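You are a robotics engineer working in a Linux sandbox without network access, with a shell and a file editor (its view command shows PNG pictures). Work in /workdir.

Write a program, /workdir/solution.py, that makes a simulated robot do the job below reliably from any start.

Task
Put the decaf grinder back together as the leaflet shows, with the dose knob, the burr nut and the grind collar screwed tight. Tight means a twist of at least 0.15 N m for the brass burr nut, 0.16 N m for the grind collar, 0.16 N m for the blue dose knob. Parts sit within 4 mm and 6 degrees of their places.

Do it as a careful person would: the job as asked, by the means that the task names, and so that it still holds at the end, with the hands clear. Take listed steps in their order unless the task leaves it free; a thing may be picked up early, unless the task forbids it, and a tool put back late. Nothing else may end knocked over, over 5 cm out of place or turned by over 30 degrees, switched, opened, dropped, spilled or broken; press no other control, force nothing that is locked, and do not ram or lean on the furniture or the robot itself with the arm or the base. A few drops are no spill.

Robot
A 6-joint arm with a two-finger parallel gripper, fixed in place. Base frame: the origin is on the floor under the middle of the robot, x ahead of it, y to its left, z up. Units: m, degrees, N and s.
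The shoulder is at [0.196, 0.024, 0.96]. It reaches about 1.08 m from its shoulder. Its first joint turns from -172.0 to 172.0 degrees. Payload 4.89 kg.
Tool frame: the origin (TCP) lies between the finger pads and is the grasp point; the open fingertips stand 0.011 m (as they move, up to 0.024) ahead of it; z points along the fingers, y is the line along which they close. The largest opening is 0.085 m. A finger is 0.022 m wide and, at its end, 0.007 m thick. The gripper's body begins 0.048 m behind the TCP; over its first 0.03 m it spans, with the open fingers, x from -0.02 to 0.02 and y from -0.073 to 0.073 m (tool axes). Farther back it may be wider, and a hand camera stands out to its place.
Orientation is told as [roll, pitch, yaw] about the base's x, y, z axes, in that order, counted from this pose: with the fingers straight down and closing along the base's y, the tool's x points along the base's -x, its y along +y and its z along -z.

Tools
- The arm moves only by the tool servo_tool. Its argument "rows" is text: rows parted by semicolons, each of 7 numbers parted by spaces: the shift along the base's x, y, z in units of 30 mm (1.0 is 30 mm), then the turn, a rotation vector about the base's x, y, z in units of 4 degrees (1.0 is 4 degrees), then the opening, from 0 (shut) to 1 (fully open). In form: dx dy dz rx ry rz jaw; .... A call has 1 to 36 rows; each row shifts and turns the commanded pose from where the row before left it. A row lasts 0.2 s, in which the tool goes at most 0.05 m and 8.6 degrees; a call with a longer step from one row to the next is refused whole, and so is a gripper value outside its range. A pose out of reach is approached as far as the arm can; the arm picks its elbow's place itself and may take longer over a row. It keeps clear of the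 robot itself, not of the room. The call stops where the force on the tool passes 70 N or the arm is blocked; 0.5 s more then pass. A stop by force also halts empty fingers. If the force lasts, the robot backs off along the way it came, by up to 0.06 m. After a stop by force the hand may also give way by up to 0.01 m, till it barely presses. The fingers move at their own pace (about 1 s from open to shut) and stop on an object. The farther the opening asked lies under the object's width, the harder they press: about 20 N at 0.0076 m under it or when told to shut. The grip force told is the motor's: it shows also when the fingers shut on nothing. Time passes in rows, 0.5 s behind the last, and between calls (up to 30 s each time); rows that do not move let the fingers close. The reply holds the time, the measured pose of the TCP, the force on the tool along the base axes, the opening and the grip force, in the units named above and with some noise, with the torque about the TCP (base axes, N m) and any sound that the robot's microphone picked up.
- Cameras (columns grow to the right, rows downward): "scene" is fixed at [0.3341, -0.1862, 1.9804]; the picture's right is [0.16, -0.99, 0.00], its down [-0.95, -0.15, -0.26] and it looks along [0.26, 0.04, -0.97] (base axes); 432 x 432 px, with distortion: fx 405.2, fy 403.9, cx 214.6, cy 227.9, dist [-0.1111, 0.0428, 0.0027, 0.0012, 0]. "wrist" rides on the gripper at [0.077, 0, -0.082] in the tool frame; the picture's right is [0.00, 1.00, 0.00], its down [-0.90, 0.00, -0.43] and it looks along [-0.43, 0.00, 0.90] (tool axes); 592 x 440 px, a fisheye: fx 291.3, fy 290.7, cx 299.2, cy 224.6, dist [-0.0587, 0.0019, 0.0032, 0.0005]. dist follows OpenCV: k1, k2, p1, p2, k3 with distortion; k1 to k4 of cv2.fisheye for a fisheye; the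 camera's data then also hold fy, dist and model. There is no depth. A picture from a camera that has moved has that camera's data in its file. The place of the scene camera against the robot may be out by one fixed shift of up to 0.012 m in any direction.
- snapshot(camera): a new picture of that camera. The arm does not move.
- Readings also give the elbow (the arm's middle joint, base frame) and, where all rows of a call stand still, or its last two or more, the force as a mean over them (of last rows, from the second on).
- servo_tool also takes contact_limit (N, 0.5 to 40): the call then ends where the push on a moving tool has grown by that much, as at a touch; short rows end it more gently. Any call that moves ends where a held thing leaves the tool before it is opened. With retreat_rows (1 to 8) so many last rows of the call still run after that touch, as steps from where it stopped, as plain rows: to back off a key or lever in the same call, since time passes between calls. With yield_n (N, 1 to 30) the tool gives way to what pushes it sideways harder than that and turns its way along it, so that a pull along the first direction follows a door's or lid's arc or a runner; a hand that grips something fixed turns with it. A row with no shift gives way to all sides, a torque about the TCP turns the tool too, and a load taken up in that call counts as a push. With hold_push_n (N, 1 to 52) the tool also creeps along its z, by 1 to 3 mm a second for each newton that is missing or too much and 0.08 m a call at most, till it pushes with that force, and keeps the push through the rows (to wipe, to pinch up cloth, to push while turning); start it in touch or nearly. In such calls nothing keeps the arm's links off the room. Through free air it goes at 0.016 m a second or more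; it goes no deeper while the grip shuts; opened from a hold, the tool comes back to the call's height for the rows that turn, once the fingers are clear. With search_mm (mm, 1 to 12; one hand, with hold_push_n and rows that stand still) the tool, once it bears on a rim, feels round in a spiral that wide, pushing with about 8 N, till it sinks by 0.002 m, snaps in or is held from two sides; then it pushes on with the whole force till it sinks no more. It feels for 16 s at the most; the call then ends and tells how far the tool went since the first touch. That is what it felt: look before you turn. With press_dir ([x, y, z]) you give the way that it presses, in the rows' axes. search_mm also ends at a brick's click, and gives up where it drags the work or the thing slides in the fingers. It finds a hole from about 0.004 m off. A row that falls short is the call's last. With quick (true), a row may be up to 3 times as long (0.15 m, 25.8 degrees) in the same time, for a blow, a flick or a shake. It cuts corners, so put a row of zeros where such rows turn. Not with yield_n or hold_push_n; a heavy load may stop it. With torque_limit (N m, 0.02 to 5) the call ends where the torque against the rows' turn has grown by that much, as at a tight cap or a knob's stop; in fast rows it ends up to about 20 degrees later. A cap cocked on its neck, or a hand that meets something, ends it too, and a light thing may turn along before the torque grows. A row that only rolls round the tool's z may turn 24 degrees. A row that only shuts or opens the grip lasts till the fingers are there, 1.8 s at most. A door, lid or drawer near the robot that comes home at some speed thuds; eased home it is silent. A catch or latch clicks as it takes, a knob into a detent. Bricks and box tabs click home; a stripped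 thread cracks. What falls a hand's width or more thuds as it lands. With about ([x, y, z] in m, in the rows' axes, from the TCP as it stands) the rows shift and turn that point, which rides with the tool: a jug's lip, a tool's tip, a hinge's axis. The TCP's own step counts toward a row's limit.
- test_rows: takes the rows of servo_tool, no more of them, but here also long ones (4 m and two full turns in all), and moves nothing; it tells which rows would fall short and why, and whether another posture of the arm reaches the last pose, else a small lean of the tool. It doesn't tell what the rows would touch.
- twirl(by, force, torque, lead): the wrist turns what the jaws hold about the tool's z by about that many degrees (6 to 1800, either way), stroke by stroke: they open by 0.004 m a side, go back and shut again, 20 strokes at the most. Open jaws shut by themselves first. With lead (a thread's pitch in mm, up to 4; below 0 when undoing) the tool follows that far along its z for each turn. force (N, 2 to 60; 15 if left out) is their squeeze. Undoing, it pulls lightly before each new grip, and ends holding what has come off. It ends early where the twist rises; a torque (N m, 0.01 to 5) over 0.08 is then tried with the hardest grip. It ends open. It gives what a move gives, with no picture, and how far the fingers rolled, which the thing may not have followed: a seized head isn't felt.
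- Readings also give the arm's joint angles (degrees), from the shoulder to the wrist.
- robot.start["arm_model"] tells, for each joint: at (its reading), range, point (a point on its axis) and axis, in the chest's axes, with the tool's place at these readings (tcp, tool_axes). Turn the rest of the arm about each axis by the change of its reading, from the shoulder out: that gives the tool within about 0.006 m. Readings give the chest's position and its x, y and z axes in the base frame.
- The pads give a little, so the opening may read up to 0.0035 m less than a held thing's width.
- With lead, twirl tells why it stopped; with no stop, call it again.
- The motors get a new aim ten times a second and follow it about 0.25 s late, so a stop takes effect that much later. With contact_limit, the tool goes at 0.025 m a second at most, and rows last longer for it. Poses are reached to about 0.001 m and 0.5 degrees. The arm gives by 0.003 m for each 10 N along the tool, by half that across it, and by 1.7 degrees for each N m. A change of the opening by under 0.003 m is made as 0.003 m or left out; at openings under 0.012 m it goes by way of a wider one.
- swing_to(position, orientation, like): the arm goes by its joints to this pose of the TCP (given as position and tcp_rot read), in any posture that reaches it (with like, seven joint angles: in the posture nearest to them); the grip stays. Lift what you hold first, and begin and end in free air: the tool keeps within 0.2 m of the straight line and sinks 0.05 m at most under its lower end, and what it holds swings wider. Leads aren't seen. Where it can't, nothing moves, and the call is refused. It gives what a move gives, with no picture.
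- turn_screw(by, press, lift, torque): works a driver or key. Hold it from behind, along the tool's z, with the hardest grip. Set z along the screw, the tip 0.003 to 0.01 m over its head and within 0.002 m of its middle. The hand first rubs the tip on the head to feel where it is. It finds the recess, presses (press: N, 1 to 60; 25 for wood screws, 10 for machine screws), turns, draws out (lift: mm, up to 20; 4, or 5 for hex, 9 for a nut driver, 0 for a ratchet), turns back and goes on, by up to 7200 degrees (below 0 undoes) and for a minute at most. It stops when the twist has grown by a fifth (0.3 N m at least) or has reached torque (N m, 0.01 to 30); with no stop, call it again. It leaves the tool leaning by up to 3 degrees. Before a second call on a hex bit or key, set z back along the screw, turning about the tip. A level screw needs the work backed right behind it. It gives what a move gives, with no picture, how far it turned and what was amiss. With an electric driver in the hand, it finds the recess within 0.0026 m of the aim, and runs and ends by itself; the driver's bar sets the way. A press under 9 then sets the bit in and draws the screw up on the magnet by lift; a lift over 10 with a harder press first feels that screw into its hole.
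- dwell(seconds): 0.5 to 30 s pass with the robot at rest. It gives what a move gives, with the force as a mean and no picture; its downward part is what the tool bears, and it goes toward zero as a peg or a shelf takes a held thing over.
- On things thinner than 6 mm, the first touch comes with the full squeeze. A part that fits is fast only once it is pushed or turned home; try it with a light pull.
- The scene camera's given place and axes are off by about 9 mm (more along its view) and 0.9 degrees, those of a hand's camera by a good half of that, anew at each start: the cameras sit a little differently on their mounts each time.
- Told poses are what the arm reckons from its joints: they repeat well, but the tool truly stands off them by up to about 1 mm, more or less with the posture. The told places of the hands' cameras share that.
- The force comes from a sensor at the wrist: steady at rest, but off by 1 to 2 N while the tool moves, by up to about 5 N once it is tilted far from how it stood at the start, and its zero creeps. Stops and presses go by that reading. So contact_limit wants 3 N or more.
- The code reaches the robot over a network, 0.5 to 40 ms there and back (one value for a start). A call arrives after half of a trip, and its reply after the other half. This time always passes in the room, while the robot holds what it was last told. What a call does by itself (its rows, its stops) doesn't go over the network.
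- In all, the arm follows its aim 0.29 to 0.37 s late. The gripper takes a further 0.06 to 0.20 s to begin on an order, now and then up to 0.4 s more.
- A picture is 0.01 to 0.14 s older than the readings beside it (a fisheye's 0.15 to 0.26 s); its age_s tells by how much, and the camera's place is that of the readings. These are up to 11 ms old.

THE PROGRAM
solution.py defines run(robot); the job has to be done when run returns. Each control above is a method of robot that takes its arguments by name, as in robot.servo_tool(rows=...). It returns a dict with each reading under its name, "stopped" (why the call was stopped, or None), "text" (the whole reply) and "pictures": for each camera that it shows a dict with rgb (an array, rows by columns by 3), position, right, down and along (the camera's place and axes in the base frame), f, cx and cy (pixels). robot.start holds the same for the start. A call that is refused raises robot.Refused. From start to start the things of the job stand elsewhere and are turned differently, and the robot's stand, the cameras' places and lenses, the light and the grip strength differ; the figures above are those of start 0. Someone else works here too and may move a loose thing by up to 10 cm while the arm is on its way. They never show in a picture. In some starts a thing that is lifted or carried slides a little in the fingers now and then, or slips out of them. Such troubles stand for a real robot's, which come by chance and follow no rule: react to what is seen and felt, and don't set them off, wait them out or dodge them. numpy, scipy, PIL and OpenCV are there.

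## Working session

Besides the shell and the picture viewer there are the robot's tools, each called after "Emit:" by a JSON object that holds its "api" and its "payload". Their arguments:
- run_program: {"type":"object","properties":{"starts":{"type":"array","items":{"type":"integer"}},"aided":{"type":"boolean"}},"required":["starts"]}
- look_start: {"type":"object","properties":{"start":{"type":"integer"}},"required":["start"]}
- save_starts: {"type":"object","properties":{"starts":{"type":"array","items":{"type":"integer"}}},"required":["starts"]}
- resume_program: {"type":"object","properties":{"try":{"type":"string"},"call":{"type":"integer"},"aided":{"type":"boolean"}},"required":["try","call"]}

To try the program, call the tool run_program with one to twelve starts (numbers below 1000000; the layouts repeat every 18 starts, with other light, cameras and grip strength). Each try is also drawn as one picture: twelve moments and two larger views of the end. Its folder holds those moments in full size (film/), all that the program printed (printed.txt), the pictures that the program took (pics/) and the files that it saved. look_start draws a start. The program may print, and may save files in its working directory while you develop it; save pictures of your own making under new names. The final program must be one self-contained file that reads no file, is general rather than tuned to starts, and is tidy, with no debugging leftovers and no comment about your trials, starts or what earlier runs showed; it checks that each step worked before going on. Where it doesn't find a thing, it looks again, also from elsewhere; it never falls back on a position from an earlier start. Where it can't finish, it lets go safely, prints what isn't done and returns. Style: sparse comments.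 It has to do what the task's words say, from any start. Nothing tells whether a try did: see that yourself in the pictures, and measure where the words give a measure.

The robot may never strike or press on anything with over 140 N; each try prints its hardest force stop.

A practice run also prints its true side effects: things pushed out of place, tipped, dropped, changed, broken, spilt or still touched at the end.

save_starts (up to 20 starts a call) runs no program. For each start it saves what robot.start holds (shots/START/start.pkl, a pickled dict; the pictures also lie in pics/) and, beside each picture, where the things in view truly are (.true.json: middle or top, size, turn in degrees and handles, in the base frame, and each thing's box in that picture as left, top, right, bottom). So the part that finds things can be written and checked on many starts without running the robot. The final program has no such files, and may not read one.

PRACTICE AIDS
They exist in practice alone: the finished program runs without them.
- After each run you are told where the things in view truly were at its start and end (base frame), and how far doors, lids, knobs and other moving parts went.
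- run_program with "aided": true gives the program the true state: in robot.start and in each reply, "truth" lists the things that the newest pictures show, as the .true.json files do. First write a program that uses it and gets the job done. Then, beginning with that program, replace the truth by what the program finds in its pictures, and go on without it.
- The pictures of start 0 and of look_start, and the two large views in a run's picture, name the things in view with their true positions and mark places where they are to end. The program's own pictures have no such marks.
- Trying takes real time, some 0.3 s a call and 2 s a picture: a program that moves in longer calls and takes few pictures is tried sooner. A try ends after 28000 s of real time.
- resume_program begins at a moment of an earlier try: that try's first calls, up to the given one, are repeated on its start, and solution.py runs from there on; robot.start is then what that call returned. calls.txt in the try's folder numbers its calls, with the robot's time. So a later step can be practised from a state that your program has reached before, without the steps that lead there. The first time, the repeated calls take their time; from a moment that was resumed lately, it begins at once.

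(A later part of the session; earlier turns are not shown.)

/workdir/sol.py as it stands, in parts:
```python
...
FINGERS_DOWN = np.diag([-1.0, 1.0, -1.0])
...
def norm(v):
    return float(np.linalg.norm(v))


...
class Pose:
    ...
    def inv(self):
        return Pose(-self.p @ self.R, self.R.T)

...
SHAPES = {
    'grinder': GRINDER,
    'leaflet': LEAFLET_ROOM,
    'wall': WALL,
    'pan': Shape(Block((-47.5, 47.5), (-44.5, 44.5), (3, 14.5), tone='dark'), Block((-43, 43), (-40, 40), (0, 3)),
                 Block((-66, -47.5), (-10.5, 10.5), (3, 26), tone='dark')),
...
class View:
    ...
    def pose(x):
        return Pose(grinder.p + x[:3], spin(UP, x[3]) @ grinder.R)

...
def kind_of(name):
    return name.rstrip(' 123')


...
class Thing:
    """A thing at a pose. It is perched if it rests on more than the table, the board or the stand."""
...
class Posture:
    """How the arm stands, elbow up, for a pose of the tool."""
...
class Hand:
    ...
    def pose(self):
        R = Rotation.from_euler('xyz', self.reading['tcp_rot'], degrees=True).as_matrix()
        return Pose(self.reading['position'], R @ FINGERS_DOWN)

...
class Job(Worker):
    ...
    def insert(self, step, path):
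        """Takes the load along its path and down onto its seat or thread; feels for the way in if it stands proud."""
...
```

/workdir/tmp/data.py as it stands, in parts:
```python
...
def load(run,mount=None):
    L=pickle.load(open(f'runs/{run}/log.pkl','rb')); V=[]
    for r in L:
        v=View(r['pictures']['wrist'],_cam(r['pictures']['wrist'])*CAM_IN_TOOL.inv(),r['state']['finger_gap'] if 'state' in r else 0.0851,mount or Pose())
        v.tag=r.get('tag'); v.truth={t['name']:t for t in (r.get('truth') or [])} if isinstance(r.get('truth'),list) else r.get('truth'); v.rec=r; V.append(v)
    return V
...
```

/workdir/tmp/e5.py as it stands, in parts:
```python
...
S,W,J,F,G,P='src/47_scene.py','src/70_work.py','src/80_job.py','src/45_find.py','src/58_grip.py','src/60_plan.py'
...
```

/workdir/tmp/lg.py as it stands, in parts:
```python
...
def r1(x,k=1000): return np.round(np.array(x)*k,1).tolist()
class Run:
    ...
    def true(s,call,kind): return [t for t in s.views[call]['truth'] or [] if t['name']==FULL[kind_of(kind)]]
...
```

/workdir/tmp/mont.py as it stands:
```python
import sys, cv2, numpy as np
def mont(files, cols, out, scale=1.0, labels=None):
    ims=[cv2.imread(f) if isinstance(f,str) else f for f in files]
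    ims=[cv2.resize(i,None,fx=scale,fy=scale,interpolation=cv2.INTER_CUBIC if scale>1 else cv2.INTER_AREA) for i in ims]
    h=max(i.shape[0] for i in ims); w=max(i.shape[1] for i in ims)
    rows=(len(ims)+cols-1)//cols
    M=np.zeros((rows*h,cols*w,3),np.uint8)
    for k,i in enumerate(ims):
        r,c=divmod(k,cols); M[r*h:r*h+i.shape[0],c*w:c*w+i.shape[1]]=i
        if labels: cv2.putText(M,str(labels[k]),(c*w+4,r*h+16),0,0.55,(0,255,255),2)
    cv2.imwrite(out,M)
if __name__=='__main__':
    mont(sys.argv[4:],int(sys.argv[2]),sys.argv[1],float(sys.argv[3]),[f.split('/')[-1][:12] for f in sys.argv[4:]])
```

Emit:
{"api": "run_program", "payload": {"starts": [110,111,112,113,114,115], "aided": true}}

```text
start 110: the program ran to its end; ended at 864 s after 406 calls; force stops 1, the hardest at 94 N; side effects: none; picture: runs/022_start110/film.png
truly, at the start (base frame, m): grounds pan middle [0.611, -0.289, 0.753], turned -86.0 degrees; dosing star middle [0.751, -0.147, 0.753], turned -86.0 degrees; green sweeper middle [0.628, -0.43, 0.748], turned -22.0 degrees; clear doser ring middle [0.759, -0.264, 0.771], turned -75.0 degrees; silver doser lid middle [0.764, -0.411, 0.755], turned -115.0 degrees; lower burr middle [0.75, 0.166, 0.753], turned 129.0 degrees; small spring middle [0.645, 0.187, 0.756], turned -15.0 degrees; small spring middle [0.838, 0.407, 0.748], turned -66.0 degrees; upper burr carrier middle [0.877, 0.173, 0.767], turned -58.0 degrees; red stop pin middle [0.568, 0.111, 0.763], turned -9.0 degrees; bean hopper middle [0.927, -0.186, 0.795], turned -75.0 degrees; finger guard middle [0.596, -0.115, 0.77], turned 160.0 degrees; black hopper lid middle [0.946, -0.404, 0.755], turned -66.0 degrees; blue dose knob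 middle [0.588, 0.067, 0.747], turned 120.0 degrees; brass burr nut middle [0.693, 0.454, 0.747], turned -118.0 degrees; grind collar middle [0.891, 0.31, 0.769], turned -89.0 degrees
truly, at the end (base frame, m): grounds pan middle [0.611, -0.289, 0.753], turned -86.0 degrees; dosing star middle [0.744, -0.145, 0.753], turned -91.0 degrees; green sweeper middle [0.618, -0.419, 0.748], turned 135.0 degrees; clear doser ring middle [0.838, -0.274, 0.771], turned -76.0 degrees; silver doser lid middle [0.764, -0.411, 0.755], turned -115.0 degrees; lower burr middle [0.75, 0.166, 0.753], turned 129.0 degrees; small spring middle [0.72, 0.361, 0.746], turned 179.0 degrees; small spring middle [0.838, 0.407, 0.748], turned -66.0 degrees; small spring middle [0.64, 0.361, 0.746], turned -15.0 degrees; upper burr carrier middle [0.897, 0.171, 0.767], turned -52.0 degrees; red stop pin middle [0.689, 0.442, 0.747], turned 175.0 degrees; bean hopper middle [0.927, -0.186, 0.795], turned -75.0 degrees; finger guard middle [0.852, -0.284, 0.755], turned 167.0 degrees; black hopper lid middle [0.946, -0.404, 0.755], turned -66.0 degrees; blue dose knob middle [0.76, 0.28, 0.747], turned -65.0 degrees; brass burr nut middle [0.715, -0.059, 0.767], turned -56.0 degrees
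sweeper raked True moved True
knob raked True moved True
nut FAILED the fingers met something on their way
spring 1 raked True moved True
spring 2 raked False moved True
pin raked True moved True
guard FAILED the hand did not get where it was sent
The grinder is assembled.
time 863.8 calls 406 cpu 205

start 111: the program ran to its end; ended at 884 s after 433 calls; force stops 0; side effects: none; picture: runs/022_start111/film.png
truly, at the start (base frame, m): grounds pan middle [0.587, -0.339, 0.753], turned 0.0 degrees; dosing star middle [0.645, -0.21, 0.753], turned -84.0 degrees; green sweeper middle [0.571, -0.215, 0.748], turned -99.0 degrees; clear doser ring middle [0.815, -0.538, 0.771], turned -104.0 degrees; silver doser lid middle [0.59, -0.487, 0.755], turned 155.0 degrees; lower burr middle [0.517, -0.038, 0.753], turned 22.0 degrees; upper burr carrier middle [0.848, 0.111, 0.767], turned -73.0 degrees; red stop pin middle [0.549, 0.175, 0.763], turned -114.0 degrees; bean hopper middle [0.814, -0.231, 0.795], turned -86.0 degrees; finger guard middle [0.713, -0.379, 0.77], turned 146.0 degrees; black hopper lid middle [0.946, -0.362, 0.755], turned 89.0 degrees; blue dose knob middle [0.537, 0.309, 0.747], turned -68.0 degrees; brass burr nut middle [0.724, 0.143, 0.747], turned 21.0 degrees; grind collar middle [0.823, 0.249, 0.769], turned -96.0 degrees
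truly, at the end (base frame, m): 
sweeper FAILED it slipped out of the fingers
knob raked True moved True
nut raked True moved True
spring 1 raked True moved True
spring 2 raked True moved True
pin FAILED it is not where it was
guard raked True moved True
The grinder is assembled.
time 884.5 calls 433 cpu 223

start 112: the program ran to its end; ended at 1091 s after 492 calls; force stops 0; side effects: none; picture: runs/022_start112/film.png
truly, at the start (base frame, m): grounds pan middle [0.599, -0.353, 0.753], turned -4.0 degrees; dosing star middle [0.742, -0.197, 0.753], turned -84.0 degrees; green sweeper middle [0.594, -0.125, 0.748], turned 111.0 degrees; clear doser ring middle [0.722, -0.316, 0.771], turned -88.0 degrees; silver doser lid middle [0.706, -0.528, 0.755], turned -171.0 degrees; lower burr middle [0.753, 0.116, 0.753], turned -161.0 degrees; small spring middle [0.56, 0.126, 0.756], turned -127.0 degrees; upper burr carrier middle [0.88, 0.127, 0.767], turned -63.0 degrees; red stop pin middle [0.686, 0.137, 0.763], turned -96.0 degrees; bean hopper middle [0.957, -0.501, 0.79], turned -1.0 degrees; finger guard middle [0.72, -0.419, 0.77], turned 127.0 degrees; black hopper lid middle [0.904, -0.368, 0.755], turned -91.0 degrees; blue dose knob middle [0.591, 0.222, 0.747], turned 172.0 degrees; brass burr nut middle [0.7, 0.336, 0.747], turned -27.0 degrees; grind collar middle [0.851, 0.312, 0.769], turned 138.0 degrees
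truly, at the end (base frame, m): 
sweeper raked True moved True
knob FAILED it slipped out of the fingers
nut raked True moved True
spring 1 raked True moved True
spring 2 raked True moved True
pin raked True moved True
guard FAILED it cannot be gripped where it seems to be
The grinder is assembled.
time 1090.9 calls 492 cpu 554

start 113: the program ran to its end; ended at 880 s after 423 calls; force stops 0; side effects: none; picture: runs/022_start113/film.png
truly, at the start (base frame, m): grounds pan middle [0.517, -0.409, 0.753], turned 11.0 degrees; dosing star middle [0.678, -0.276, 0.753], turned -40.0 degrees; green sweeper middle [0.547, -0.298, 0.748], turned -140.0 degrees; clear doser ring middle [0.644, -0.415, 0.771], turned -86.0 degrees; silver doser lid middle [0.623, -0.584, 0.755], turned -56.0 degrees; lower burr middle [0.685, 0.066, 0.753], turned 136.0 degrees; small spring middle [0.498, -0.028, 0.748], turned -178.0 degrees; small spring middle [0.518, 0.038, 0.748], turned -141.0 degrees; upper burr carrier middle [0.807, 0.055, 0.767], turned -82.0 degrees; red stop pin middle [0.469, -0.157, 0.763], turned 38.0 degrees; bean hopper middle [0.853, -0.27, 0.795], turned -108.0 degrees; finger guard middle [0.776, -0.618, 0.77], turned -170.0 degrees; black hopper lid middle [0.793, -0.418, 0.755], turned -94.0 degrees; blue dose knob middle [0.577, 0.223, 0.747], turned 65.0 degrees; brass burr nut middle [0.501, 0.237, 0.747], turned -64.0 degrees; grind collar middle [0.777, 0.212, 0.769], turned -91.0 degrees
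truly, at the end (base frame, m): grounds pan middle [0.517, -0.409, 0.753], turned 11.0 degrees; dosing star middle [0.678, -0.276, 0.753], turned -40.0 degrees; green sweeper middle [0.64, 0.16, 0.748], turned 162.0 degrees; clear doser ring middle [0.649, -0.479, 0.771], turned -86.0 degrees; silver doser lid middle [0.623, -0.584, 0.755], turned -56.0 degrees; lower burr middle [0.686, 0.066, 0.753], turned 136.0 degrees; small spring middle [0.667, 0.261, 0.748], turned 173.0 degrees; small spring middle [0.601, 0.239, 0.746], turned 151.0 degrees; upper burr carrier middle [0.807, 0.055, 0.767], turned -82.0 degrees; red stop pin middle [0.52, 0.281, 0.747], turned -164.0 degrees; bean hopper middle [0.853, -0.27, 0.795], turned -108.0 degrees; finger guard middle [0.6, 0.336, 0.77], turned -154.0 degrees; black hopper lid middle [0.793, -0.418, 0.755], turned -94.0 degrees; blue dose knob middle [0.76, -0.3, 0.747], turned -75.0 degrees; brass burr nut middle [0.499, -0.28, 0.747], turned 150.0 degrees; grind collar middle [0.777, 0.212, 0.769], turned -91.0 degrees
sweeper raked True moved True
knob raked True moved True
nut raked True moved True
spring 1 raked True moved True
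spring 2 raked True moved True
pin raked True moved True
guard raked True moved True
The grinder is assembled.
time 879.6 calls 423 cpu 184

start 114: the program ran to its end; ended at 807 s after 388 calls; force stops 2, the hardest at 162 N; side effects: none; picture: runs/022_start114/film.png
truly, at the start (base frame, m): grounds pan middle [0.453, -0.408, 0.753], turned 4.0 degrees; dosing star middle [0.599, -0.191, 0.753], turned -93.0 degrees; green sweeper middle [0.507, -0.266, 0.748], turned -14.0 degrees; clear doser ring middle [0.63, -0.339, 0.771], turned -82.0 degrees; silver doser lid middle [0.592, -0.478, 0.755], turned -48.0 degrees; lower burr middle [0.636, 0.099, 0.753], turned -9.0 degrees; small spring middle [0.447, 0.332, 0.748], turned -36.0 degrees; small spring middle [0.436, 0.088, 0.748], turned -105.0 degrees; small spring middle [0.53, 0.299, 0.748], turned 54.0 degrees; upper burr carrier middle [0.756, 0.103, 0.767], turned -83.0 degrees; red stop pin middle [0.424, -0.203, 0.763], turned 105.0 degrees; bean hopper middle [0.836, -0.18, 0.778], turned 103.0 degrees; finger guard middle [0.78, -0.445, 0.77], turned 178.0 degrees; black hopper lid middle [0.88, -0.347, 0.755], turned -3.0 degrees; blue dose knob middle [0.576, 0.168, 0.747], turned 159.0 degrees; brass burr nut middle [0.763, 0.196, 0.747], turned 75.0 degrees
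truly, at the end (base frame, m): grounds pan middle [0.453, -0.408, 0.753], turned 4.0 degrees; dosing star middle [0.751, -0.33, 0.753], turned -90.0 degrees; green sweeper middle [0.51, -0.271, 0.748], turned 165.0 degrees; clear doser ring middle [0.63, -0.339, 0.771], turned -82.0 degrees; silver doser lid middle [0.592, -0.478, 0.755], turned -48.0 degrees; lower burr middle [0.636, 0.099, 0.753], turned -9.0 degrees; small spring middle [0.447, 0.332, 0.748], turned -36.0 degrees; small spring middle [0.557, -0.402, 0.746], turned 171.0 degrees; upper burr carrier middle [0.756, 0.103, 0.767], turned -83.0 degrees; red stop pin middle [0.521, 0.035, 0.756], turned 162.0 degrees; bean hopper middle [0.836, -0.18, 0.778], turned 103.0 degrees; finger guard middle [0.483, -0.552, 0.755], turned -39.0 degrees; black hopper lid middle [0.88, -0.347, 0.755], turned -3.0 degrees; blue dose knob middle [0.587, -0.167, 0.752], turned 138.0 degrees; brass burr nut middle [0.61, 0.209, 0.747], turned 19.0 degrees; grind collar middle [0.673, 0.339, 0.769], turned -171.0 degrees
sweeper raked True moved True
knob raked False moved True
nut raked True moved True
spring 1 raked True moved True
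spring 2 FAILED it slipped out of the fingers
pin FAILED the fingers missed it
guard raked True moved True
The grinder is assembled.
time 807.1 calls 388 cpu 175

start 115: the program ran to its end; ended at 936 s after 450 calls; force stops 0; side effects: none; picture: runs/022_start115/film.png
truly, at the start (base frame, m): grounds pan middle [0.504, -0.186, 0.753], turned -14.0 degrees; dosing star middle [0.648, -0.126, 0.753], turned -101.0 degrees; green sweeper middle [0.489, -0.057, 0.748], turned 61.0 degrees; clear doser ring middle [0.642, -0.252, 0.771], turned -112.0 degrees; silver doser lid middle [0.569, -0.393, 0.755], turned -100.0 degrees; lower burr middle [0.681, 0.217, 0.753], turned -89.0 degrees; small spring middle [0.639, 0.285, 0.748], turned -19.0 degrees; upper burr carrier middle [0.797, 0.268, 0.767], turned -167.0 degrees; red stop pin middle [0.615, 0.342, 0.763], turned -159.0 degrees; bean hopper middle [0.835, -0.117, 0.795], turned -72.0 degrees; finger guard middle [0.858, -0.386, 0.77], turned -125.0 degrees; black hopper lid middle [0.78, -0.265, 0.755], turned -90.0 degrees; blue dose knob middle [0.479, 0.327, 0.747], turned 2.0 degrees; brass burr nut middle [0.474, 0.219, 0.747], turned -73.0 degrees; grind collar middle [0.722, 0.42, 0.769], turned 163.0 degrees; decaf grinder body middle [0.707, 0.048, 0.845], turned -90.0 degrees
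truly, at the end (base frame, m): 
sweeper raked True moved True
knob raked True moved True
nut raked True moved True
spring 1 raked True moved True
spring 2 raked True moved True
pin raked True moved True
guard FAILED the hand did not get where it was sent
The grinder is assembled.
time 936.2 calls 450 cpu 201
```

```bash
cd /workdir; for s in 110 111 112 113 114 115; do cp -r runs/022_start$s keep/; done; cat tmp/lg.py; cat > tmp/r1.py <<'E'
from lg import *
for n in (110,111,112,113,114,115):
    r=Run(f'022_start{n}'); G=Pose(*r.states[0]['state']['things']['grinder'][1:3]).inv()
    L=[e for e in r.L if e['what'] in('call','note')]
    for i,e in enumerate(L):
        if e['what']=='call' and e['reading']['stopped'] and 'contact_limit' not in e['args'] and 'left the tool' not in e['reading']['stopped']:
            print('=====',n)
            for k in L[i-4:i+3]:
                if k['what']=='note': print('   note',k['words'],r1(G(k['values']['pose'][0])) if 'pose' in k['values'] else '')
                else:
                    d=k['reading']; R=G.R@Rotation.from_euler('xyz',d['tcp_rot'],degrees=True).as_matrix()@FINGERS_DOWN
                    print(k['call'],k['rows'],k['args'],r1(G(d['position'])),'z',np.round(R[:,2],2),'x',np.round(R[:,0],2),round(d['finger_gap']*1000),d['ft_force'],(d['stopped'] or '')[:150],[x[:80] for x in k['extra'] if 'sound' in x])
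E
python3 tmp/r1.py
```

```text
import sys,pickle,json,glob; sys.path.insert(0,'.'); sys.path.insert(0,'tmp')
from sol import *
from mont import mont
FULL={'pan':'grounds pan','star':'dosing star','sweeper':'green sweeper','ring':'clear doser ring','doser lid':'silver doser lid','burr':'lower burr','spring':'small spring','carrier':'upper burr carrier','pin':'red stop pin','hopper':'bean hopper','guard':'finger guard','hopper lid':'black hopper lid','knob':'blue dose knob','nut':'brass burr nut','collar':'grind collar'}
def r1(x,k=1000): return np.round(np.array(x)*k,1).tolist()
class Run:
    def __init__(s,name):
        s.dir=(glob.glob(f'keep/*{name}')+glob.glob(f'runs/*{name}'))[0] if '/' not in name else name
        s.L=pickle.load(open(s.dir+'/log.pkl','rb')); s.states=[e for e in s.L if e['what']=='state']
        st=s.states[0]['state']; s.mount=Pose(*st['mount']); s.g=Pose(*st['things']['grinder'][1:3]); s.views={e['call']:e for e in s.L if e['what']=='view'}
        s.notes=[e for e in s.L if e['what']=='note']; s.top=Scene(s.g).tabletop
    def view(s,call):
        e=s.views[call]
        if not hasattr(s,'index'):
            import os
            if not os.path.exists(s.dir+'/index.pkl'):
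                idx={}
                for f in sorted(glob.glob(f'{s.dir}/pics/*_wrist.png'),key=lambda f:-int(f.split('/')[-1].split('_')[0])):
                    j=json.load(open(f[:-3]+'json')); idx[tuple(j['position']),j['age_s']]=f
                pickle.dump({c:idx[tuple(k['picture']['position']),k['picture']['age_s']] for c,k in s.views.items()},open(s.dir+'/index.pkl','wb'))
            s.index=pickle.load(open(s.dir+'/index.pkl','rb'))
        f=s.index[call]
        v=View({**e['picture'],'rgb':cv2.imread(f)[...,::-1].copy()},Pose(*e['tool']),e['gap'],s.mount); v.find_white(s.top); v.truth=e['truth']; v.call=call; return v
    def scene(s,call):
        st=[e for e in s.states if e['call']<=call][-1]['state']; sc=Scene(s.g); sc.things.update({n:Thing(k,Pose(p,R),l) for n,(k,p,R,l,*_) in st['things'].items()}); return sc
    def true(s,call,kind): return [t for t in s.views[call]['truth'] or [] if t['name']==FULL[kind_of(kind)]]
    def calls(s,a,b):
        for e in s.L:
            if a<=e['call']<=b:
                if e['what']=='call':
                    r=e['reading']; print(e['call'],r['time_s'],e['name'][:5],e['rows'],e['args'],np.round(s.g.inv()(r['position'])*1000).astype(int).tolist(),[round(k) for k in r['tcp_rot']],r['ft_force'],r['ft_torque'],round(r['finger_gap']*1000,1),(r['stopped'] or '')[:60],e['extra'] or '')
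                elif e['what']=='note': print('    ',e['words'],{k:(r1(s.g.inv()(v[0])) if isinstance(v,tuple) and np.ndim(v[0]) else round(v,2) if isinstance(v,float) else v) for k,v in e['values'].items()})
def crop(v,c,R,size=330,items=(),gamma=0.6):
    u=v.project(np.array(c)); r=R*291/norm(np.array(c)-v.camera.p); s=size/2/r
    M=np.array([[-s,0,size/2+s*u[0]],[0,-s,size/2+s*u[1]]])
    im=cv2.warpAffine((255*(v.rgb[...,::-1]/255.)**gamma).astype(np.uint8),M,(size,size),flags=cv2.INTER_CUBIC)
    for sh,pose in items:
        P,T=sh.outline(pose.inv()(v.camera.p))
        for q in v.project(pose(P))@M[:,:2].T+M[:,2]: cv2.circle(im,(int(round(q[0])),int(round(q[1]))),1 if size>400 else 0,(0,0,255),-1)
    return im
def whole(v): return (255*(v.rgb[::-1,::-1,::-1]/255.)**0.7).astype(np.uint8)
if __name__=='__main__' and len(sys.argv)>3: Run(sys.argv[1]).calls(int(sys.argv[2]),int(sys.argv[3]))
===== 110
397 14 {'contact_limit': 5} [-13.2, -208.2, 25.3] z [ 0. -0. -1.] x [ 0.71 -0.7   0.  ] 26 [-0.6, 0.1, 1.0]  []
398 1 {} [-13.2, -208.1, 25.3] z [ 0. -0. -1.] x [ 0.71 -0.7   0.  ] 12 [-0.4, 0.3, 1.1]  []
   note ('gripped', 'guard') [-45.6, -176.7, 24.3]
400 29 {} [-23.9, -273.3, 88.5] z [-0.16 -0.28 -0.95] x [-0.46 -0.83  0.32] 12 [-9.9, 0.3, 54.3]  []
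401 7 {} [-21.1, -273.4, 89.1] z [-0.15 -0.28 -0.95] x [-0.46 -0.83  0.32] 12 [-0.2, 1.0, 7.8] stopped in row 2: the force on the tool passed its limit at 94 N (the readings are from after the stop); the commanded pose is now the measured one []
402 7 {} [-21.8, -273.2, 88.2] z [-0.14 -0.29 -0.95] x [-0.46 -0.82  0.32] 12 [-2.2, 1.4, 60.8]  []
403 36 {'contact_limit': 4} [-20.4, -273.6, 89.1] z [-0.14 -0.29 -0.95] x [-0.46 -0.83  0.32] 12 [-1.0, 2.5, 8.2] stopped in row 2: the force on the tool changed by as much as was asked; the commanded pose now lies on the row's line, as far along as the tool got []
===== 114
328 20 {} [-146.9, 110.0, 60.0] z [-0.   -0.5  -0.86] x [-0.   -0.86  0.5 ] 53 [0.0, -1.0, 1.9]  []
   note ('sight', 'pin') [-163.6, 73.4, 18.8]
330 2 {} [-148.1, 108.6, 60.0] z [ 0.   -0.49 -0.87] x [ 0.   -0.87  0.49] 53 [-0.9, 0.1, 2.7]  []
331 8 {'contact_limit': 5} [-148.3, 92.9, 32.5] z [ 0.   -0.49 -0.87] x [ 0.   -0.87  0.49] 53 [-0.5, -0.7, 1.8]  []
332 1 {} [-147.9, 95.3, 36.5] z [ 0.   -0.49 -0.87] x [-0.   -0.87  0.49] 14 [-0.4, 0.8, 2.4] stopped in row 1: the force on the tool passed its limit at 162 N (the readings are from after the stop); the commanded pose is now the measured one []
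333 1 {} [-148.6, 94.3, 35.0] z [ 0.   -0.49 -0.87] x [-0.   -0.87  0.49] 43 [-0.3, -0.7, 2.0] stopped in row 1: the force on the tool passed its limit at 78 N (the readings are from after the stop); the commanded pose is now the measured one []
334 1 {} [-148.7, 94.4, 35.3] z [ 0.   -0.49 -0.87] x [-0.   -0.87  0.49] 53 [-0.7, -0.4, 1.8]  []
===== 114
   note ('sight', 'pin') [-163.6, 73.4, 18.8]
330 2 {} [-148.1, 108.6, 60.0] z [ 0.   -0.49 -0.87] x [ 0.   -0.87  0.49] 53 [-0.9, 0.1, 2.7]  []
331 8 {'contact_limit': 5} [-148.3, 92.9, 32.5] z [ 0.   -0.49 -0.87] x [ 0.   -0.87  0.49] 53 [-0.5, -0.7, 1.8]  []
332 1 {} [-147.9, 95.3, 36.5] z [ 0.   -0.49 -0.87] x [-0.   -0.87  0.49] 14 [-0.4, 0.8, 2.4] stopped in row 1: the force on the tool passed its limit at 162 N (the readings are from after the stop); the commanded pose is now the measured one []
333 1 {} [-148.6, 94.3, 35.0] z [ 0.   -0.49 -0.87] x [-0.   -0.87  0.49] 43 [-0.3, -0.7, 2.0] stopped in row 1: the force on the tool passed its limit at 78 N (the readings are from after the stop); the commanded pose is now the measured one []
334 1 {} [-148.7, 94.4, 35.3] z [ 0.   -0.49 -0.87] x [-0.   -0.87  0.49] 53 [-0.7, -0.4, 1.8]  []
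335 6 {} [-148.7, 118.7, 78.8] z [ 0.   -0.49 -0.87] x [-0.   -0.87  0.49] 53 [-0.8, -0.3, 1.5]  []
```

```bash
cd /workdir && cat tmp/mv.py | head -30; cat > tmp/r2.py <<'E'
from lg import *
for n in (110,111,112,113,114,115):
    r=Run(f'022_start{n}'); last={}; G=r.g.inv()
    for c,e in r.views.items():
        for t in e['truth'] or []:
            k=t['name']; p=np.array(t.get('middle',t.get('top',[0,0,0])),float)
            if any(w in k for w in('spring','sweeper','knob','nut','pin','guard')): continue
            if k in last and norm(p-last[k][1])>0.008:
                print(n,k,'calls',last[k][0],c,r1(G(last[k][1])),'->',r1(G(p)),'tcp',r1(G(r.views[last[k][0]]['tool'][0])),r1(G(e['tool'][0])),[q['words'] for q in r.notes if last[k][0]<=q['call']<=c][:4])
            last[k]=(c,p)
E
python3 tmp/r2.py | cut -c1-250
cat > tmp/r3.py <<'E'
from lg import *
for n in (110,111,112,113,114,115):
    r=Run(f'022_start{n}'); G=r.g.inv(); C={e['call']:e for e in r.L if e['what']=='call'}
    for q in r.notes:
        if q['words'][0]=='before': b=Thing(kind_of(q['words'][1]),Pose(*q['values']['pose'])); rk=None
        if q['words'][0]=='raked': rk=q
        if q['words'][0]=='after' and rk:
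            a=Thing(b.kind,Pose(*q['values']['pose'])); c=rk['call']; T=Pose(*rk['values']['pose'])
            full='contact_limit' in C[c-1]['args'] and C[c-1]['args']['contact_limit']==12
            d=C[c-3 if full else c-1]['reading']; e=C[c-1]['reading']
            print(n,b.kind[:5],np.int32(r1(G(b.centre))),round(b.pose.tilt),'lean',round(180-T.tilt),'felt',bool(d['stopped']),'dz',r1(d['position'][2]-T.p[2]),'F',C[c-2]['reading']['ft_force'][2] if full else '',e['ft_force'],'pull',np.int32(r1(G.R@(np.array(e['position'])-d['position']))),bool(e['stopped']),'went',np.int32(r1(G.R@(a.centre-b.centre))),round(a.pose.tilt))
E
python3 tmp/r3.py
```

```text
import sys; sys.path.insert(0,'tmp')
from lg import *
n=0
for f in sorted(glob.glob('runs/01[0-8]*')):
    try: R=Run(f)
    except Exception as e: continue
    if R.states[0]['name']!='pan' or not R.views: continue
    n+=1
    gripped={}
    for e in R.notes:
        if e['words'][0]=='gripped': gripped.setdefault(kind_of(e['words'][1]),e['call'])
    for kind in FULL:
        first=None
        for c in sorted(R.views):
            if c>=gripped.get(kind,1e9): break
            T=R.true(c,kind)
            if kind=='spring' or not T: continue
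            p=np.array(T[0]['centre'])
            if first is None: first=p
            elif norm(p-first)>0.012:
                print(f[5:],kind,c,first,p,'d',round(norm(p-first),3),'r',round(norm((first-SHOULDER)[:2]),3),'->',round(norm((p-SHOULDER)[:2]),3)); first=p
print(n)
110 sweep [-149 -109    7] 0 lean 30 felt True dz 1.4 F 4.4 [-0.2, 0.8, 3.3] pull [-12 -47   0] False went [-12 -47   0] 0
110 knob [-60  87   6] 0 lean 45 felt True dz 0.7 F 3.7 [-1.7, 0.8, 2.3] pull [43 24  0] False went [43 24  0] 0
110 nut [-102  -58   29] 14 lean 30 felt True dz -2.4 F 6.8 [1.4, -1.0, 2.0] pull [-35 -35  -1] False went [-1  0 -1] 90
110 sprin [-104   92    5] 90 lean 30 felt True dz 0.8 F 6.2 [0.7, 1.3, 0.6] pull [-12  21  -1] False went [-4  6  0] 90
110 pin [ 10 149   6] 90 lean 45 felt False dz -6.3 F  [-1.0, 1.4, -1.5] pull [0 0 0] False went [0 0 0] 90
110 guard [  -7 -186   14] 108 lean 30 felt True dz -3.1 F 3.5 [-0.8, 0.8, -1.1] pull [-35 -35  -1] False went [-18  -9   0] 108
111 sweep [-46  93   8] 0 lean 30 felt True dz 0.5 F 4.2 [-0.5, 0.8, 4.5] pull [-34  34   0] False went [-35  35   0] 0
111 knob [-95 -62  24] 0 lean 30 felt True dz 0.4 F 4.4 [1.7, -2.7, -1.4] pull [ 23 -43  -2] False went [ 5 -9  0] 0
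111 nut [-122  125    6] 0 lean 30 felt True dz 3.7 F  [0.3, 0.5, -0.5] pull [0 0 0] True went [0 0 0] 0
111 sprin [-103   96    8] 0 lean 30 felt True dz 0.6 F 4.2 [-1.0, -0.5, 4.4] pull [25 42  0] False went [12 19  0] 0
111 sprin [-171 -105    5] 90 lean 30 felt True dz 0.5 F 4.9 [1.3, -3.4, -0.9] pull [-48 -13  -2] False went [1 0 0] 90
111 pin [ 48 110   6] 90 lean 30 felt True dz 0.6 F 5.1 [-1.9, -0.1, 0.7] pull [-23   6  -2] False went [-2 -1  0] 90
111 guard [-57 140  20] 90 lean 30 felt False dz -5.6 F  [-0.8, -1.9, 0.9] pull [0 0 0] False went [  3 -44  -3] 100
112 sweep [-84  59  29] 16 lean 30 felt True dz -0.0 F 5.4 [0.4, -2.1, 1.1] pull [-24  43  -2] False went [  0   2 -16] 25
112 nut [ 55 -64  25] 0 lean 60 felt True dz -0.3 F 2.5 [2.3, 1.0, 2.7] pull [-47 -13   0] False went [-42 -54 -19] 0
112 sprin [  24 -120    8] 0 lean 30 felt True dz 0.3 F 2.8 [-0.3, 2.1, -1.2] pull [-47  12  -2] False went [-18   5   0] 0
112 sprin [-55 -81   5] 90 lean 45 felt True dz 0.7 F 2.5 [0.9, 1.2, -1.4] pull [ -6 -23  -1] False went [-1 -3  0] 90
112 pin [ 94 -82   6] 90 lean 45 felt True dz 0.9 F 3.3 [0.0, 2.0, -1.5] pull [-48 -13  -2] False went [ 0 -4  0] 90
113 sweep [-133   54   30] 12 lean 45 felt True dz 0.0 F 3.7 [0.6, -2.2, -1.7] pull [43 24 -2] False went [13  8 -1] 11
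113 knob [-30 -95   6] 0 lean 45 felt True dz 0.7 F 2.2 [-0.1, 1.4, 1.7] pull [ 42 -24   0] False went [ 42 -24   0] 0
113 nut [-147  -94   10] 90 lean 30 felt True dz 0.2 F 6.0 [0.1, 4.0, 5.7] pull [  0 -48   0] False went [ -1 -48   0] 90
113 sprin [ -59 -112    8] 0 lean 30 felt True dz -0.2 F 3.9 [0.4, 1.7, -1.3] pull [-48 -12  -2] False went [-26  -8  -2] 90
113 sprin [ 35 107   5] 90 lean 30 felt True dz 0.0 F 6.3 [-0.9, -0.9, 1.4] pull [-22  13  -2] False went [-1  1  0] 90
113 pin [-119   96    7] 90 lean 30 felt True dz -0.5 F 7.0 [-1.4, -0.2, 1.5] pull [34 34 -2] False went [ 5 10  0] 90
113 guard [-86 167  15] 109 lean 30 felt True dz -0.3 F 7.3 [-0.5, 0.6, 1.1] pull [-25  42  -2] False went [0 0 0] 109
114 sweep [-142 -119    9] 15 lean 30 felt True dz 2.4 F 4.3 [1.4, 0.8, -2.5] pull [-25 -42  -2] False went [ 2 -6 -1] 0
114 nut [-128   58   27] 17 lean 45 felt True dz -0.1 F 9.5 [0.2, -1.4, 3.4] pull [48 13 -2] False went [13  3 -3] 0
114 sprin [-89 -59  28] 0 lean 45 felt True dz -2.1 F 4.5 [1.4, -0.9, -0.7] pull [-49   0  -2] False went [-12   1  -4] 90
114 sprin [-107  -69   23] 90 lean 30 felt True dz 0.2 F 5.2 [0.2, 0.3, -0.8] pull [-35 -34  -2] False went [ -9 -56 -18] 90
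114 pin [-146   86    9] 101 lean 30 felt True dz 4.1 F  [-0.1, -1.9, 3.8] pull [0 0 0] True went [0 0 3] 107
114 guard [-148 -175   15] 108 lean 30 felt True dz -3.1 F 5.6 [0.6, -0.3, 1.5] pull [-8  8  4] True went [-13  -9   0] 108
115 sweep [-98  97   8] 0 lean 30 felt True dz 0.6 F 4.8 [0.6, -0.2, 4.6] pull [ 6 22  0] False went [ 6 23  0] 0
115 knob [-78  61  27] 12 lean 30 felt True dz -0.3 F 4.1 [0.9, 1.6, -0.6] pull [ 0 49 -2] False went [ 0  3 -2] 0
115 nut [-105  -64   25] 0 lean 30 felt True dz -0.7 F 6.4 [0.5, -1.7, 0.3] pull [-25 -42  -1] False went [-11 -41 -18] 0
115 sprin [-136   95    8] 0 lean 30 felt True dz 0.3 F 5.4 [-1.0, 0.2, 5.9] pull [42 24  0] False went [42 22  0] 0
115 sprin [-77 -58  27] 90 lean 60 felt True dz 1.3 F 7.5 [0.7, -3.0, 1.0] pull [-25 -42  -1] False went [-15 -30 -19] 0
115 pin [-136  -77   19] 128 lean 30 felt False dz -5.6 F  [0.6, -2.1, 0.8] pull [0 0 0] False went [0 0 0] 117
115 guard [-150 -180   15] 108 lean 30 felt True dz -3.7 F 3.4 [0.1, -2.3, 1.7] pull [-13  48  -2] False went [ 8 24  0] 108
```

```bash
cd /workdir && sed -i "s/t.get('middle',t.get('top',\[0,0,0\]))/t['centre']/" tmp/r2.py && python3 tmp/r2.py | sed 's/\.[0-9]//g' | cut -c1-220; python3 - <<'E'
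import sys; sys.path.insert(0,'tmp')
from lg import *
for n in (112,115):
    r=Run(f'022_start{n}'); c=r.states[-1]['call']; print(n,c)
    for q in r.notes:
        if q['call']>=c:
            v=q['values']; t=r.true(q['call'],'guard') if q['call'] in r.views else None
            print(q['call'],q['words'],round(v.get('score',0),2),np.int32(r1(r.g.inv()(Pose(*v['pose'])(SHAPES['guard'].middle)))) if 'pose' in v else '',round(Pose(*v['pose']).tilt) if 'pose' in v else '',np.int32(r1(r.g.inv()(t[0]['centre']))) if t else '')
E
```

```text
110 clear doser ring calls 72 74 [-60, -265, 32] -> [12, -272, 32] tcp [-113, -180, 150] [-161, -157, 57] [('sight', 'sweeper'), ('after', 'sweeper'), ('sight', 'sweeper')]
110 upper burr carrier calls 340 344 [57, 171, 28] -> [77, 169, 28] tcp [10, 138, 55] [11, 139, 25] [('sight', 'pin'), ('gripped', 'pin')]
112 lower burr calls 121 123 [-66, 164, 13] -> [-80, 259, 38] tcp [-67, 165, 39] [-81, 259, 63] [('gripped', 'burr'), ('hover', 'burr')]
112 lower burr calls 123 129 [-80, 259, 38] -> [-79, 259, 13] tcp [-81, 259, 63] [-175, 280, 150] [('hover', 'burr'), ('sight', 'knob')]
113 clear doser ring calls 29 31 [-76, -314, 31] -> [-71, -378, 31] tcp [-134, -235, 149] [-173, -197, 58] [('sight', 'sweeper'), ('sight', 'sweeper')]
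114 dosing star calls 76 349 [-71, -140, 13] -> [80, -279, 13] tcp [-159, -220, 53] [-141, -162, 219] [('hover', 'sweeper'), ('sight', 'knob'), ('sight', 'knob'), ('gripped', 'knob')]
112 387
389 ('sight', 'guard') 0.91 [ -99 -369   29] 0 
391 ('sight', 'guard') 0.82 [ -99 -369   29] 0 
394 ('gripped', 'guard') 0 [ -99 -369   29] 0 
396 ('hover', 'guard') 0 [-140 -379   55] 0 
401 ('sight', 'guard') 0.91 [-140 -379   29] 0 
403 ('sight', 'guard') 0.84 [-140 -379   29] 0 
407 ('gripped', 'guard') 0 [-140 -379   29] 0 
409 ('hover', 'guard') 0 [-139 -379   54] 0 
414 ('sight', 'guard') 0.9 [-139 -379   29] 0 
416 ('sight', 'guard') 0.83 [-139 -379   29] 0 
419 ('gripped', 'guard') 0 [-139 -379   29] 0 
421 ('hover', 'guard') 0 [-139 -379   56] 0 
426 ('sight', 'guard') 0.9 [-140 -379   29] 0 
428 ('sight', 'guard') 0.82 [-139 -379   29] 0 
434 ('gripped', 'guard') 0 [-138 -379   29] 0 
436 ('hover', 'guard') 0 [-139 -379   55] 0 
441 ('sight', 'guard') 0.91 [-140 -379   29] 0 
443 ('sight', 'guard') 0.84 [-140 -379   29] 0 
446 ('gripped', 'guard') 0 [-140 -380   29] 0 
448 ('hover', 'guard') 0 [-140 -379   55] 0 
453 ('sight', 'guard') 0.92 [-140 -379   29] 0 
455 ('sight', 'guard') 0.82 [-140 -380   29] 0 
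459 ('gripped', 'guard') 0 [-140 -380   29] 0 
461 ('hover', 'guard') 0 [-139 -379   54] 0 
466 ('sight', 'guard') 0.91 [-140 -379   29] 0 
468 ('sight', 'guard') 0.84 [-139 -379   29] 0 
472 ('gripped', 'guard') 0 [-139 -379   29] 0 
474 ('hover', 'guard') 0 [-141 -380   54] 0 
479 ('sight', 'guard') 0.91 [-141 -379   29] 0 
481 ('sight', 'guard') 0.83 [-141 -380   29] 0 
484 ('gripped', 'guard') 0 [-140 -380   29] 0 
486 ('hover', 'guard') 0 [-139 -379   55] 0 
115 393
395 ('sight', 'guard') 0.77 [ 137 -435   30] 0 
397 ('sight', 'guard') 0.81 [ 137 -435   30] 0 
401 ('gripped', 'guard') 0 [ 137 -435   30] 0 
403 ('dropped', 'guard') 0 [-105  -87   63] 30 
411 ('search', 'guard') 0   
417 ('sight', 'guard') 0.73 [-150 -180   15] 108 
417 ('before', 'guard') 0 [-150 -180   15] 108 
423 ('raked', 'guard') 0 [-172 -167   40] 150 
429 ('search', 'guard') 0   
435 ('sight', 'guard') 0.83 [-142 -156   15] 108 
435 ('after', 'guard') 0 [-142 -156   15] 108 
437 ('sight', 'guard') 0.64 [-143 -155   14] 108 
441 ('gripped', 'guard') 0 [-143 -155   14] 108 
```

```bash
cd /workdir
python3 tmp/lg.py 022_start115 437 450 | cut -c1-200; python3 tmp/lg.py 022_start111 330 372 | grep "^    " | cut -c1-200
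```

```text
     ('sight', 'guard') {'score': 0.64, 'newest': 0.64, 'pose': [-170.1, -144.5, 24.2], 'old': [-168.4, -145.0, 24.7], 'up': False}
438 902.8 servo 2 {} [-65, -188, 78] [0, 45, -22] [0.5, -2.6, 1.7] [0.15, -0.11, -0.16] 18.9  
439 906.7 servo 16 {'contact_limit': 5} [-113, -168, 27] [0, 45, -22] [0.3, -2.6, 1.9] [0.15, -0.15, -0.18] 18.9  
440 908.0 servo 1 {} [-113, -168, 27] [0, 45, -22] [0.3, -2.5, 2.0] [0.14, -0.16, -0.17] 12.4  
     ('gripped', 'guard') {'pose': [-169.6, -144.6, 24.2], 'tool': [-113.1, -168.0, 27.1]}
442 916.0 servo 36 {} [-200, -329, 174] [2, -64, -31] [0.7, 3.7, -1.4] [-0.33, -0.1, -0.39] 12.1  
443 917.5 servo 9 {} [-200, -329, 98] [2, -64, -31] [1.1, 3.6, -1.5] [-0.35, -0.09, -0.4] 12.1  ["out of reach, approached as far as the arm can: row 4 (row 4: the arm would meet the robot's body; sho
444 922.4 servo 22 {} [-200, -330, 98] [2, -64, -31] [1.1, 3.3, -1.3] [-0.31, -0.07, -0.38] 12.1  ["out of reach, approached as far as the arm can: row 17 (row 17: the arm would meet the robot's body;
445 927.2 servo 22 {} [-200, -329, 99] [3, -64, -32] [1.0, 3.6, -1.4] [-0.32, -0.08, -0.41] 12.1  ["out of reach, approached as far as the arm can: row 17 (row 17: the arm would meet the robot's body;
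446 928.1 servo 36 {'contact_limit': 4} [-200, -329, 98] [3, -64, -32] [0.7, 4.1, -1.2] [-0.34, -0.08, -0.44] 12.1  ["out of reach, approached as far as the arm can: row 1 (row 1: the arm would meet t
447 929.0 servo 24 {'contact_limit': 4} [-200, -329, 98] [3, -64, -32] [0.6, 3.9, -1.1] [-0.33, -0.08, -0.42] 12.1  ["out of reach, approached as far as the arm can: row 1 (row 1: the arm would meet t
448 930.8 servo 1 {} [-200, -329, 98] [3, -64, -32] [0.9, 3.8, -0.8] [-0.32, -0.05, -0.43] 20.1  
449 931.7 servo 6 {} [-204, -327, 102] [3, -64, -32] [1.3, 3.6, -1.6] [-0.36, -0.12, -0.43] 20.1  ["out of reach, approached as far as the arm can: row 1 (row 1: the arm would meet the robot's body; s
450 936.2 servo 19 {} [-200, -150, 419] [0, 0, 0] [0.6, -0.7, -0.2] [0.08, 0.08, 0.03] 20.1  
     ('search', 'pin') {'found': (np.float64(0.5025804967784064), array([0.80592802, 0.07794028, 0.74560325]), 90.00000000325964, False)}
     ('sight', 'pin') {'score': 0.51, 'newest': 0.54, 'pose': [36.8, 128.7, 6.7], 'old': [36.2, 128.1, 6.4], 'up': False}
     ('after', 'pin') {'pose': [36.8, 128.7, 6.7]}
     ('sight', 'pin') {'score': 0.0, 'newest': 0.0, 'pose': [36.8, 128.7, 6.7], 'old': [36.8, 128.7, 6.7], 'up': False}
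     ('sight', 'guard') {'score': 0.87, 'newest': 0.87, 'pose': [-58.4, -328.9, -0.1], 'old': [-57.1, -328.8, -0.3], 'up': False}
     ('sight', 'guard') {'score': 0.81, 'newest': 0.81, 'pose': [-58.4, -328.6, 0.1], 'old': [-58.4, -328.9, -0.1], 'up': False}
     ('gripped', 'guard') {'pose': [-59.1, -328.5, 0.2], 'tool': [-58.6, -328.6, 64.6]}
     ('dropped', 'guard') {'pose': [-52.1, 55.0, 42.3]}
     ('search', 'guard') {'found': (np.float64(0.647003249328013), array([0.71430333, 0.06050123, 0.75879967]), 89.99999997274152, False)}
     ('sight', 'guard') {'score': 0.65, 'newest': 0.54, 'pose': [-55.5, 111.0, 20.2], 'old': [-55.5, 111.1, 19.6], 'up': False}
     ('before', 'guard') {'pose': [-55.5, 111.0, 20.2]}
     ('raked', 'guard') {'felt': None, 'pose': [-59.2, 140.8, 56.5]}
```

```bash
cd /workdir && python3 - <<'E'
import sys; sys.path.insert(0,'tmp')
from lg import *
rows=[]
for f in sorted(glob.glob('runs/0[12]*/log.pkl')):
    try: L=pickle.load(open(f,'rb'))
    except Exception: continue
    for e in L:
        if e['what']=='call':
            d=e['reading']; T=Pose(d['position'],Rotation.from_euler('xyz',d['tcp_rot'],degrees=True).as_matrix()@FINGERS_DOWN); p=Posture(T)
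            bad=[x for x in e['extra'] if 'out of reach' in x]
            if bad and not(rows and rows[-1]==f): print(f[5:17],e['call'],np.round(p.knuckle,3),np.round(p.wrist,3),round(p.span,3),round(p.twist),bad[0][48:]); rows.append(f)
            elif not bad and p.knuckle[2]<0.93 and norm(p.knuckle[:2])<0.38: print('   ok',f[5:17],np.round(p.knuckle,3),round(p.span,3))
E
```

```text
011_start22/ 888 [ 0.789 -0.376  0.954] [ 0.739 -0.338  0.876] 0.809 -145 row 2 (row 2: joint 3 at its end (1 is at the shoulder); short by 0.0 m and 0.0 degrees)
   ok 011_start31/ [ 0.361 -0.022  0.915] 0.274
   ok 011_start31/ [ 0.358 -0.052  0.916] 0.275
   ok 011_start31/ [ 0.366 -0.027  0.915] 0.28
   ok 011_start31/ [ 0.364 -0.029  0.914] 0.278
   ok 011_start31/ [ 0.366 -0.025  0.916] 0.279
   ok 011_start31/ [ 0.364 -0.03   0.914] 0.278
   ok 011_start31/ [ 0.364 -0.028  0.914] 0.278
   ok 011_start31/ [ 0.366 -0.027  0.915] 0.28
   ok 011_start31/ [ 0.365 -0.028  0.914] 0.279
   ok 011_start31/ [ 0.365 -0.027  0.916] 0.279
   ok 011_start31/ [ 0.365 -0.028  0.915] 0.28
   ok 011_start31/ [ 0.364 -0.03   0.914] 0.279
   ok 011_start31/ [ 0.365 -0.027  0.914] 0.279
   ok 011_start31/ [ 0.365 -0.028  0.916] 0.279
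   ok 011_start31/ [ 0.366 -0.027  0.916] 0.28
   ok 011_start31/ [ 0.364 -0.03   0.916] 0.278
   ok 011_start31/ [ 0.366 -0.027  0.914] 0.28
   ok 011_start31/ [ 0.364 -0.029  0.916] 0.278
012_start43/ 38 [0.241 0.08  1.003] [0.329 0.049 1.04 ] 0.152 17 row 2 (row 2: the arm would meet the robot's body; short by 0.01 m and 1.0 degrees)
012_start51/ 46 [0.255 0.044 0.977] [ 0.337 -0.002  1.013] 0.15 27 row 2 (row 2: the arm would meet the robot's body; short by 0.0 m and 0.0 degrees)
   ok 022_start111 [ 0.339 -0.1    0.902] 0.271
   ok 022_start111 [ 0.338 -0.098  0.899] 0.27
   ok 022_start111 [ 0.356 -0.101  0.877] 0.295
   ok 022_start111 [ 0.356 -0.101  0.877] 0.295
   ok 022_start113 [ 0.319 -0.095  0.889] 0.251
   ok 022_start113 [ 0.319 -0.094  0.889] 0.251
   ok 022_start113 [ 0.32  -0.095  0.864] 0.26
   ok 022_start113 [ 0.32  -0.095  0.864] 0.26
   ok 022_start113 [ 0.295 -0.069  0.899] 0.214
   ok 022_start113 [ 0.295 -0.069  0.899] 0.214
   ok 022_start113 [ 0.334 -0.112  0.901] 0.27
   ok 022_start113 [ 0.334 -0.112  0.901] 0.27
   ok 022_start114 [0.333 0.134 0.921] 0.275
   ok 022_start114 [0.332 0.135 0.921] 0.275
   ok 022_start114 [0.332 0.135 0.913] 0.277
   ok 022_start114 [0.332 0.135 0.912] 0.277
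022_start115 443 [ 0.305 -0.132  0.857] [ 0.331 -0.173  0.945] 0.264 12 row 4 (row 4: the arm would meet the robot's body; short by 0.016 m and 0.0 degrees)
   ok 022_start115 [ 0.304 -0.133  0.858] 0.264
```

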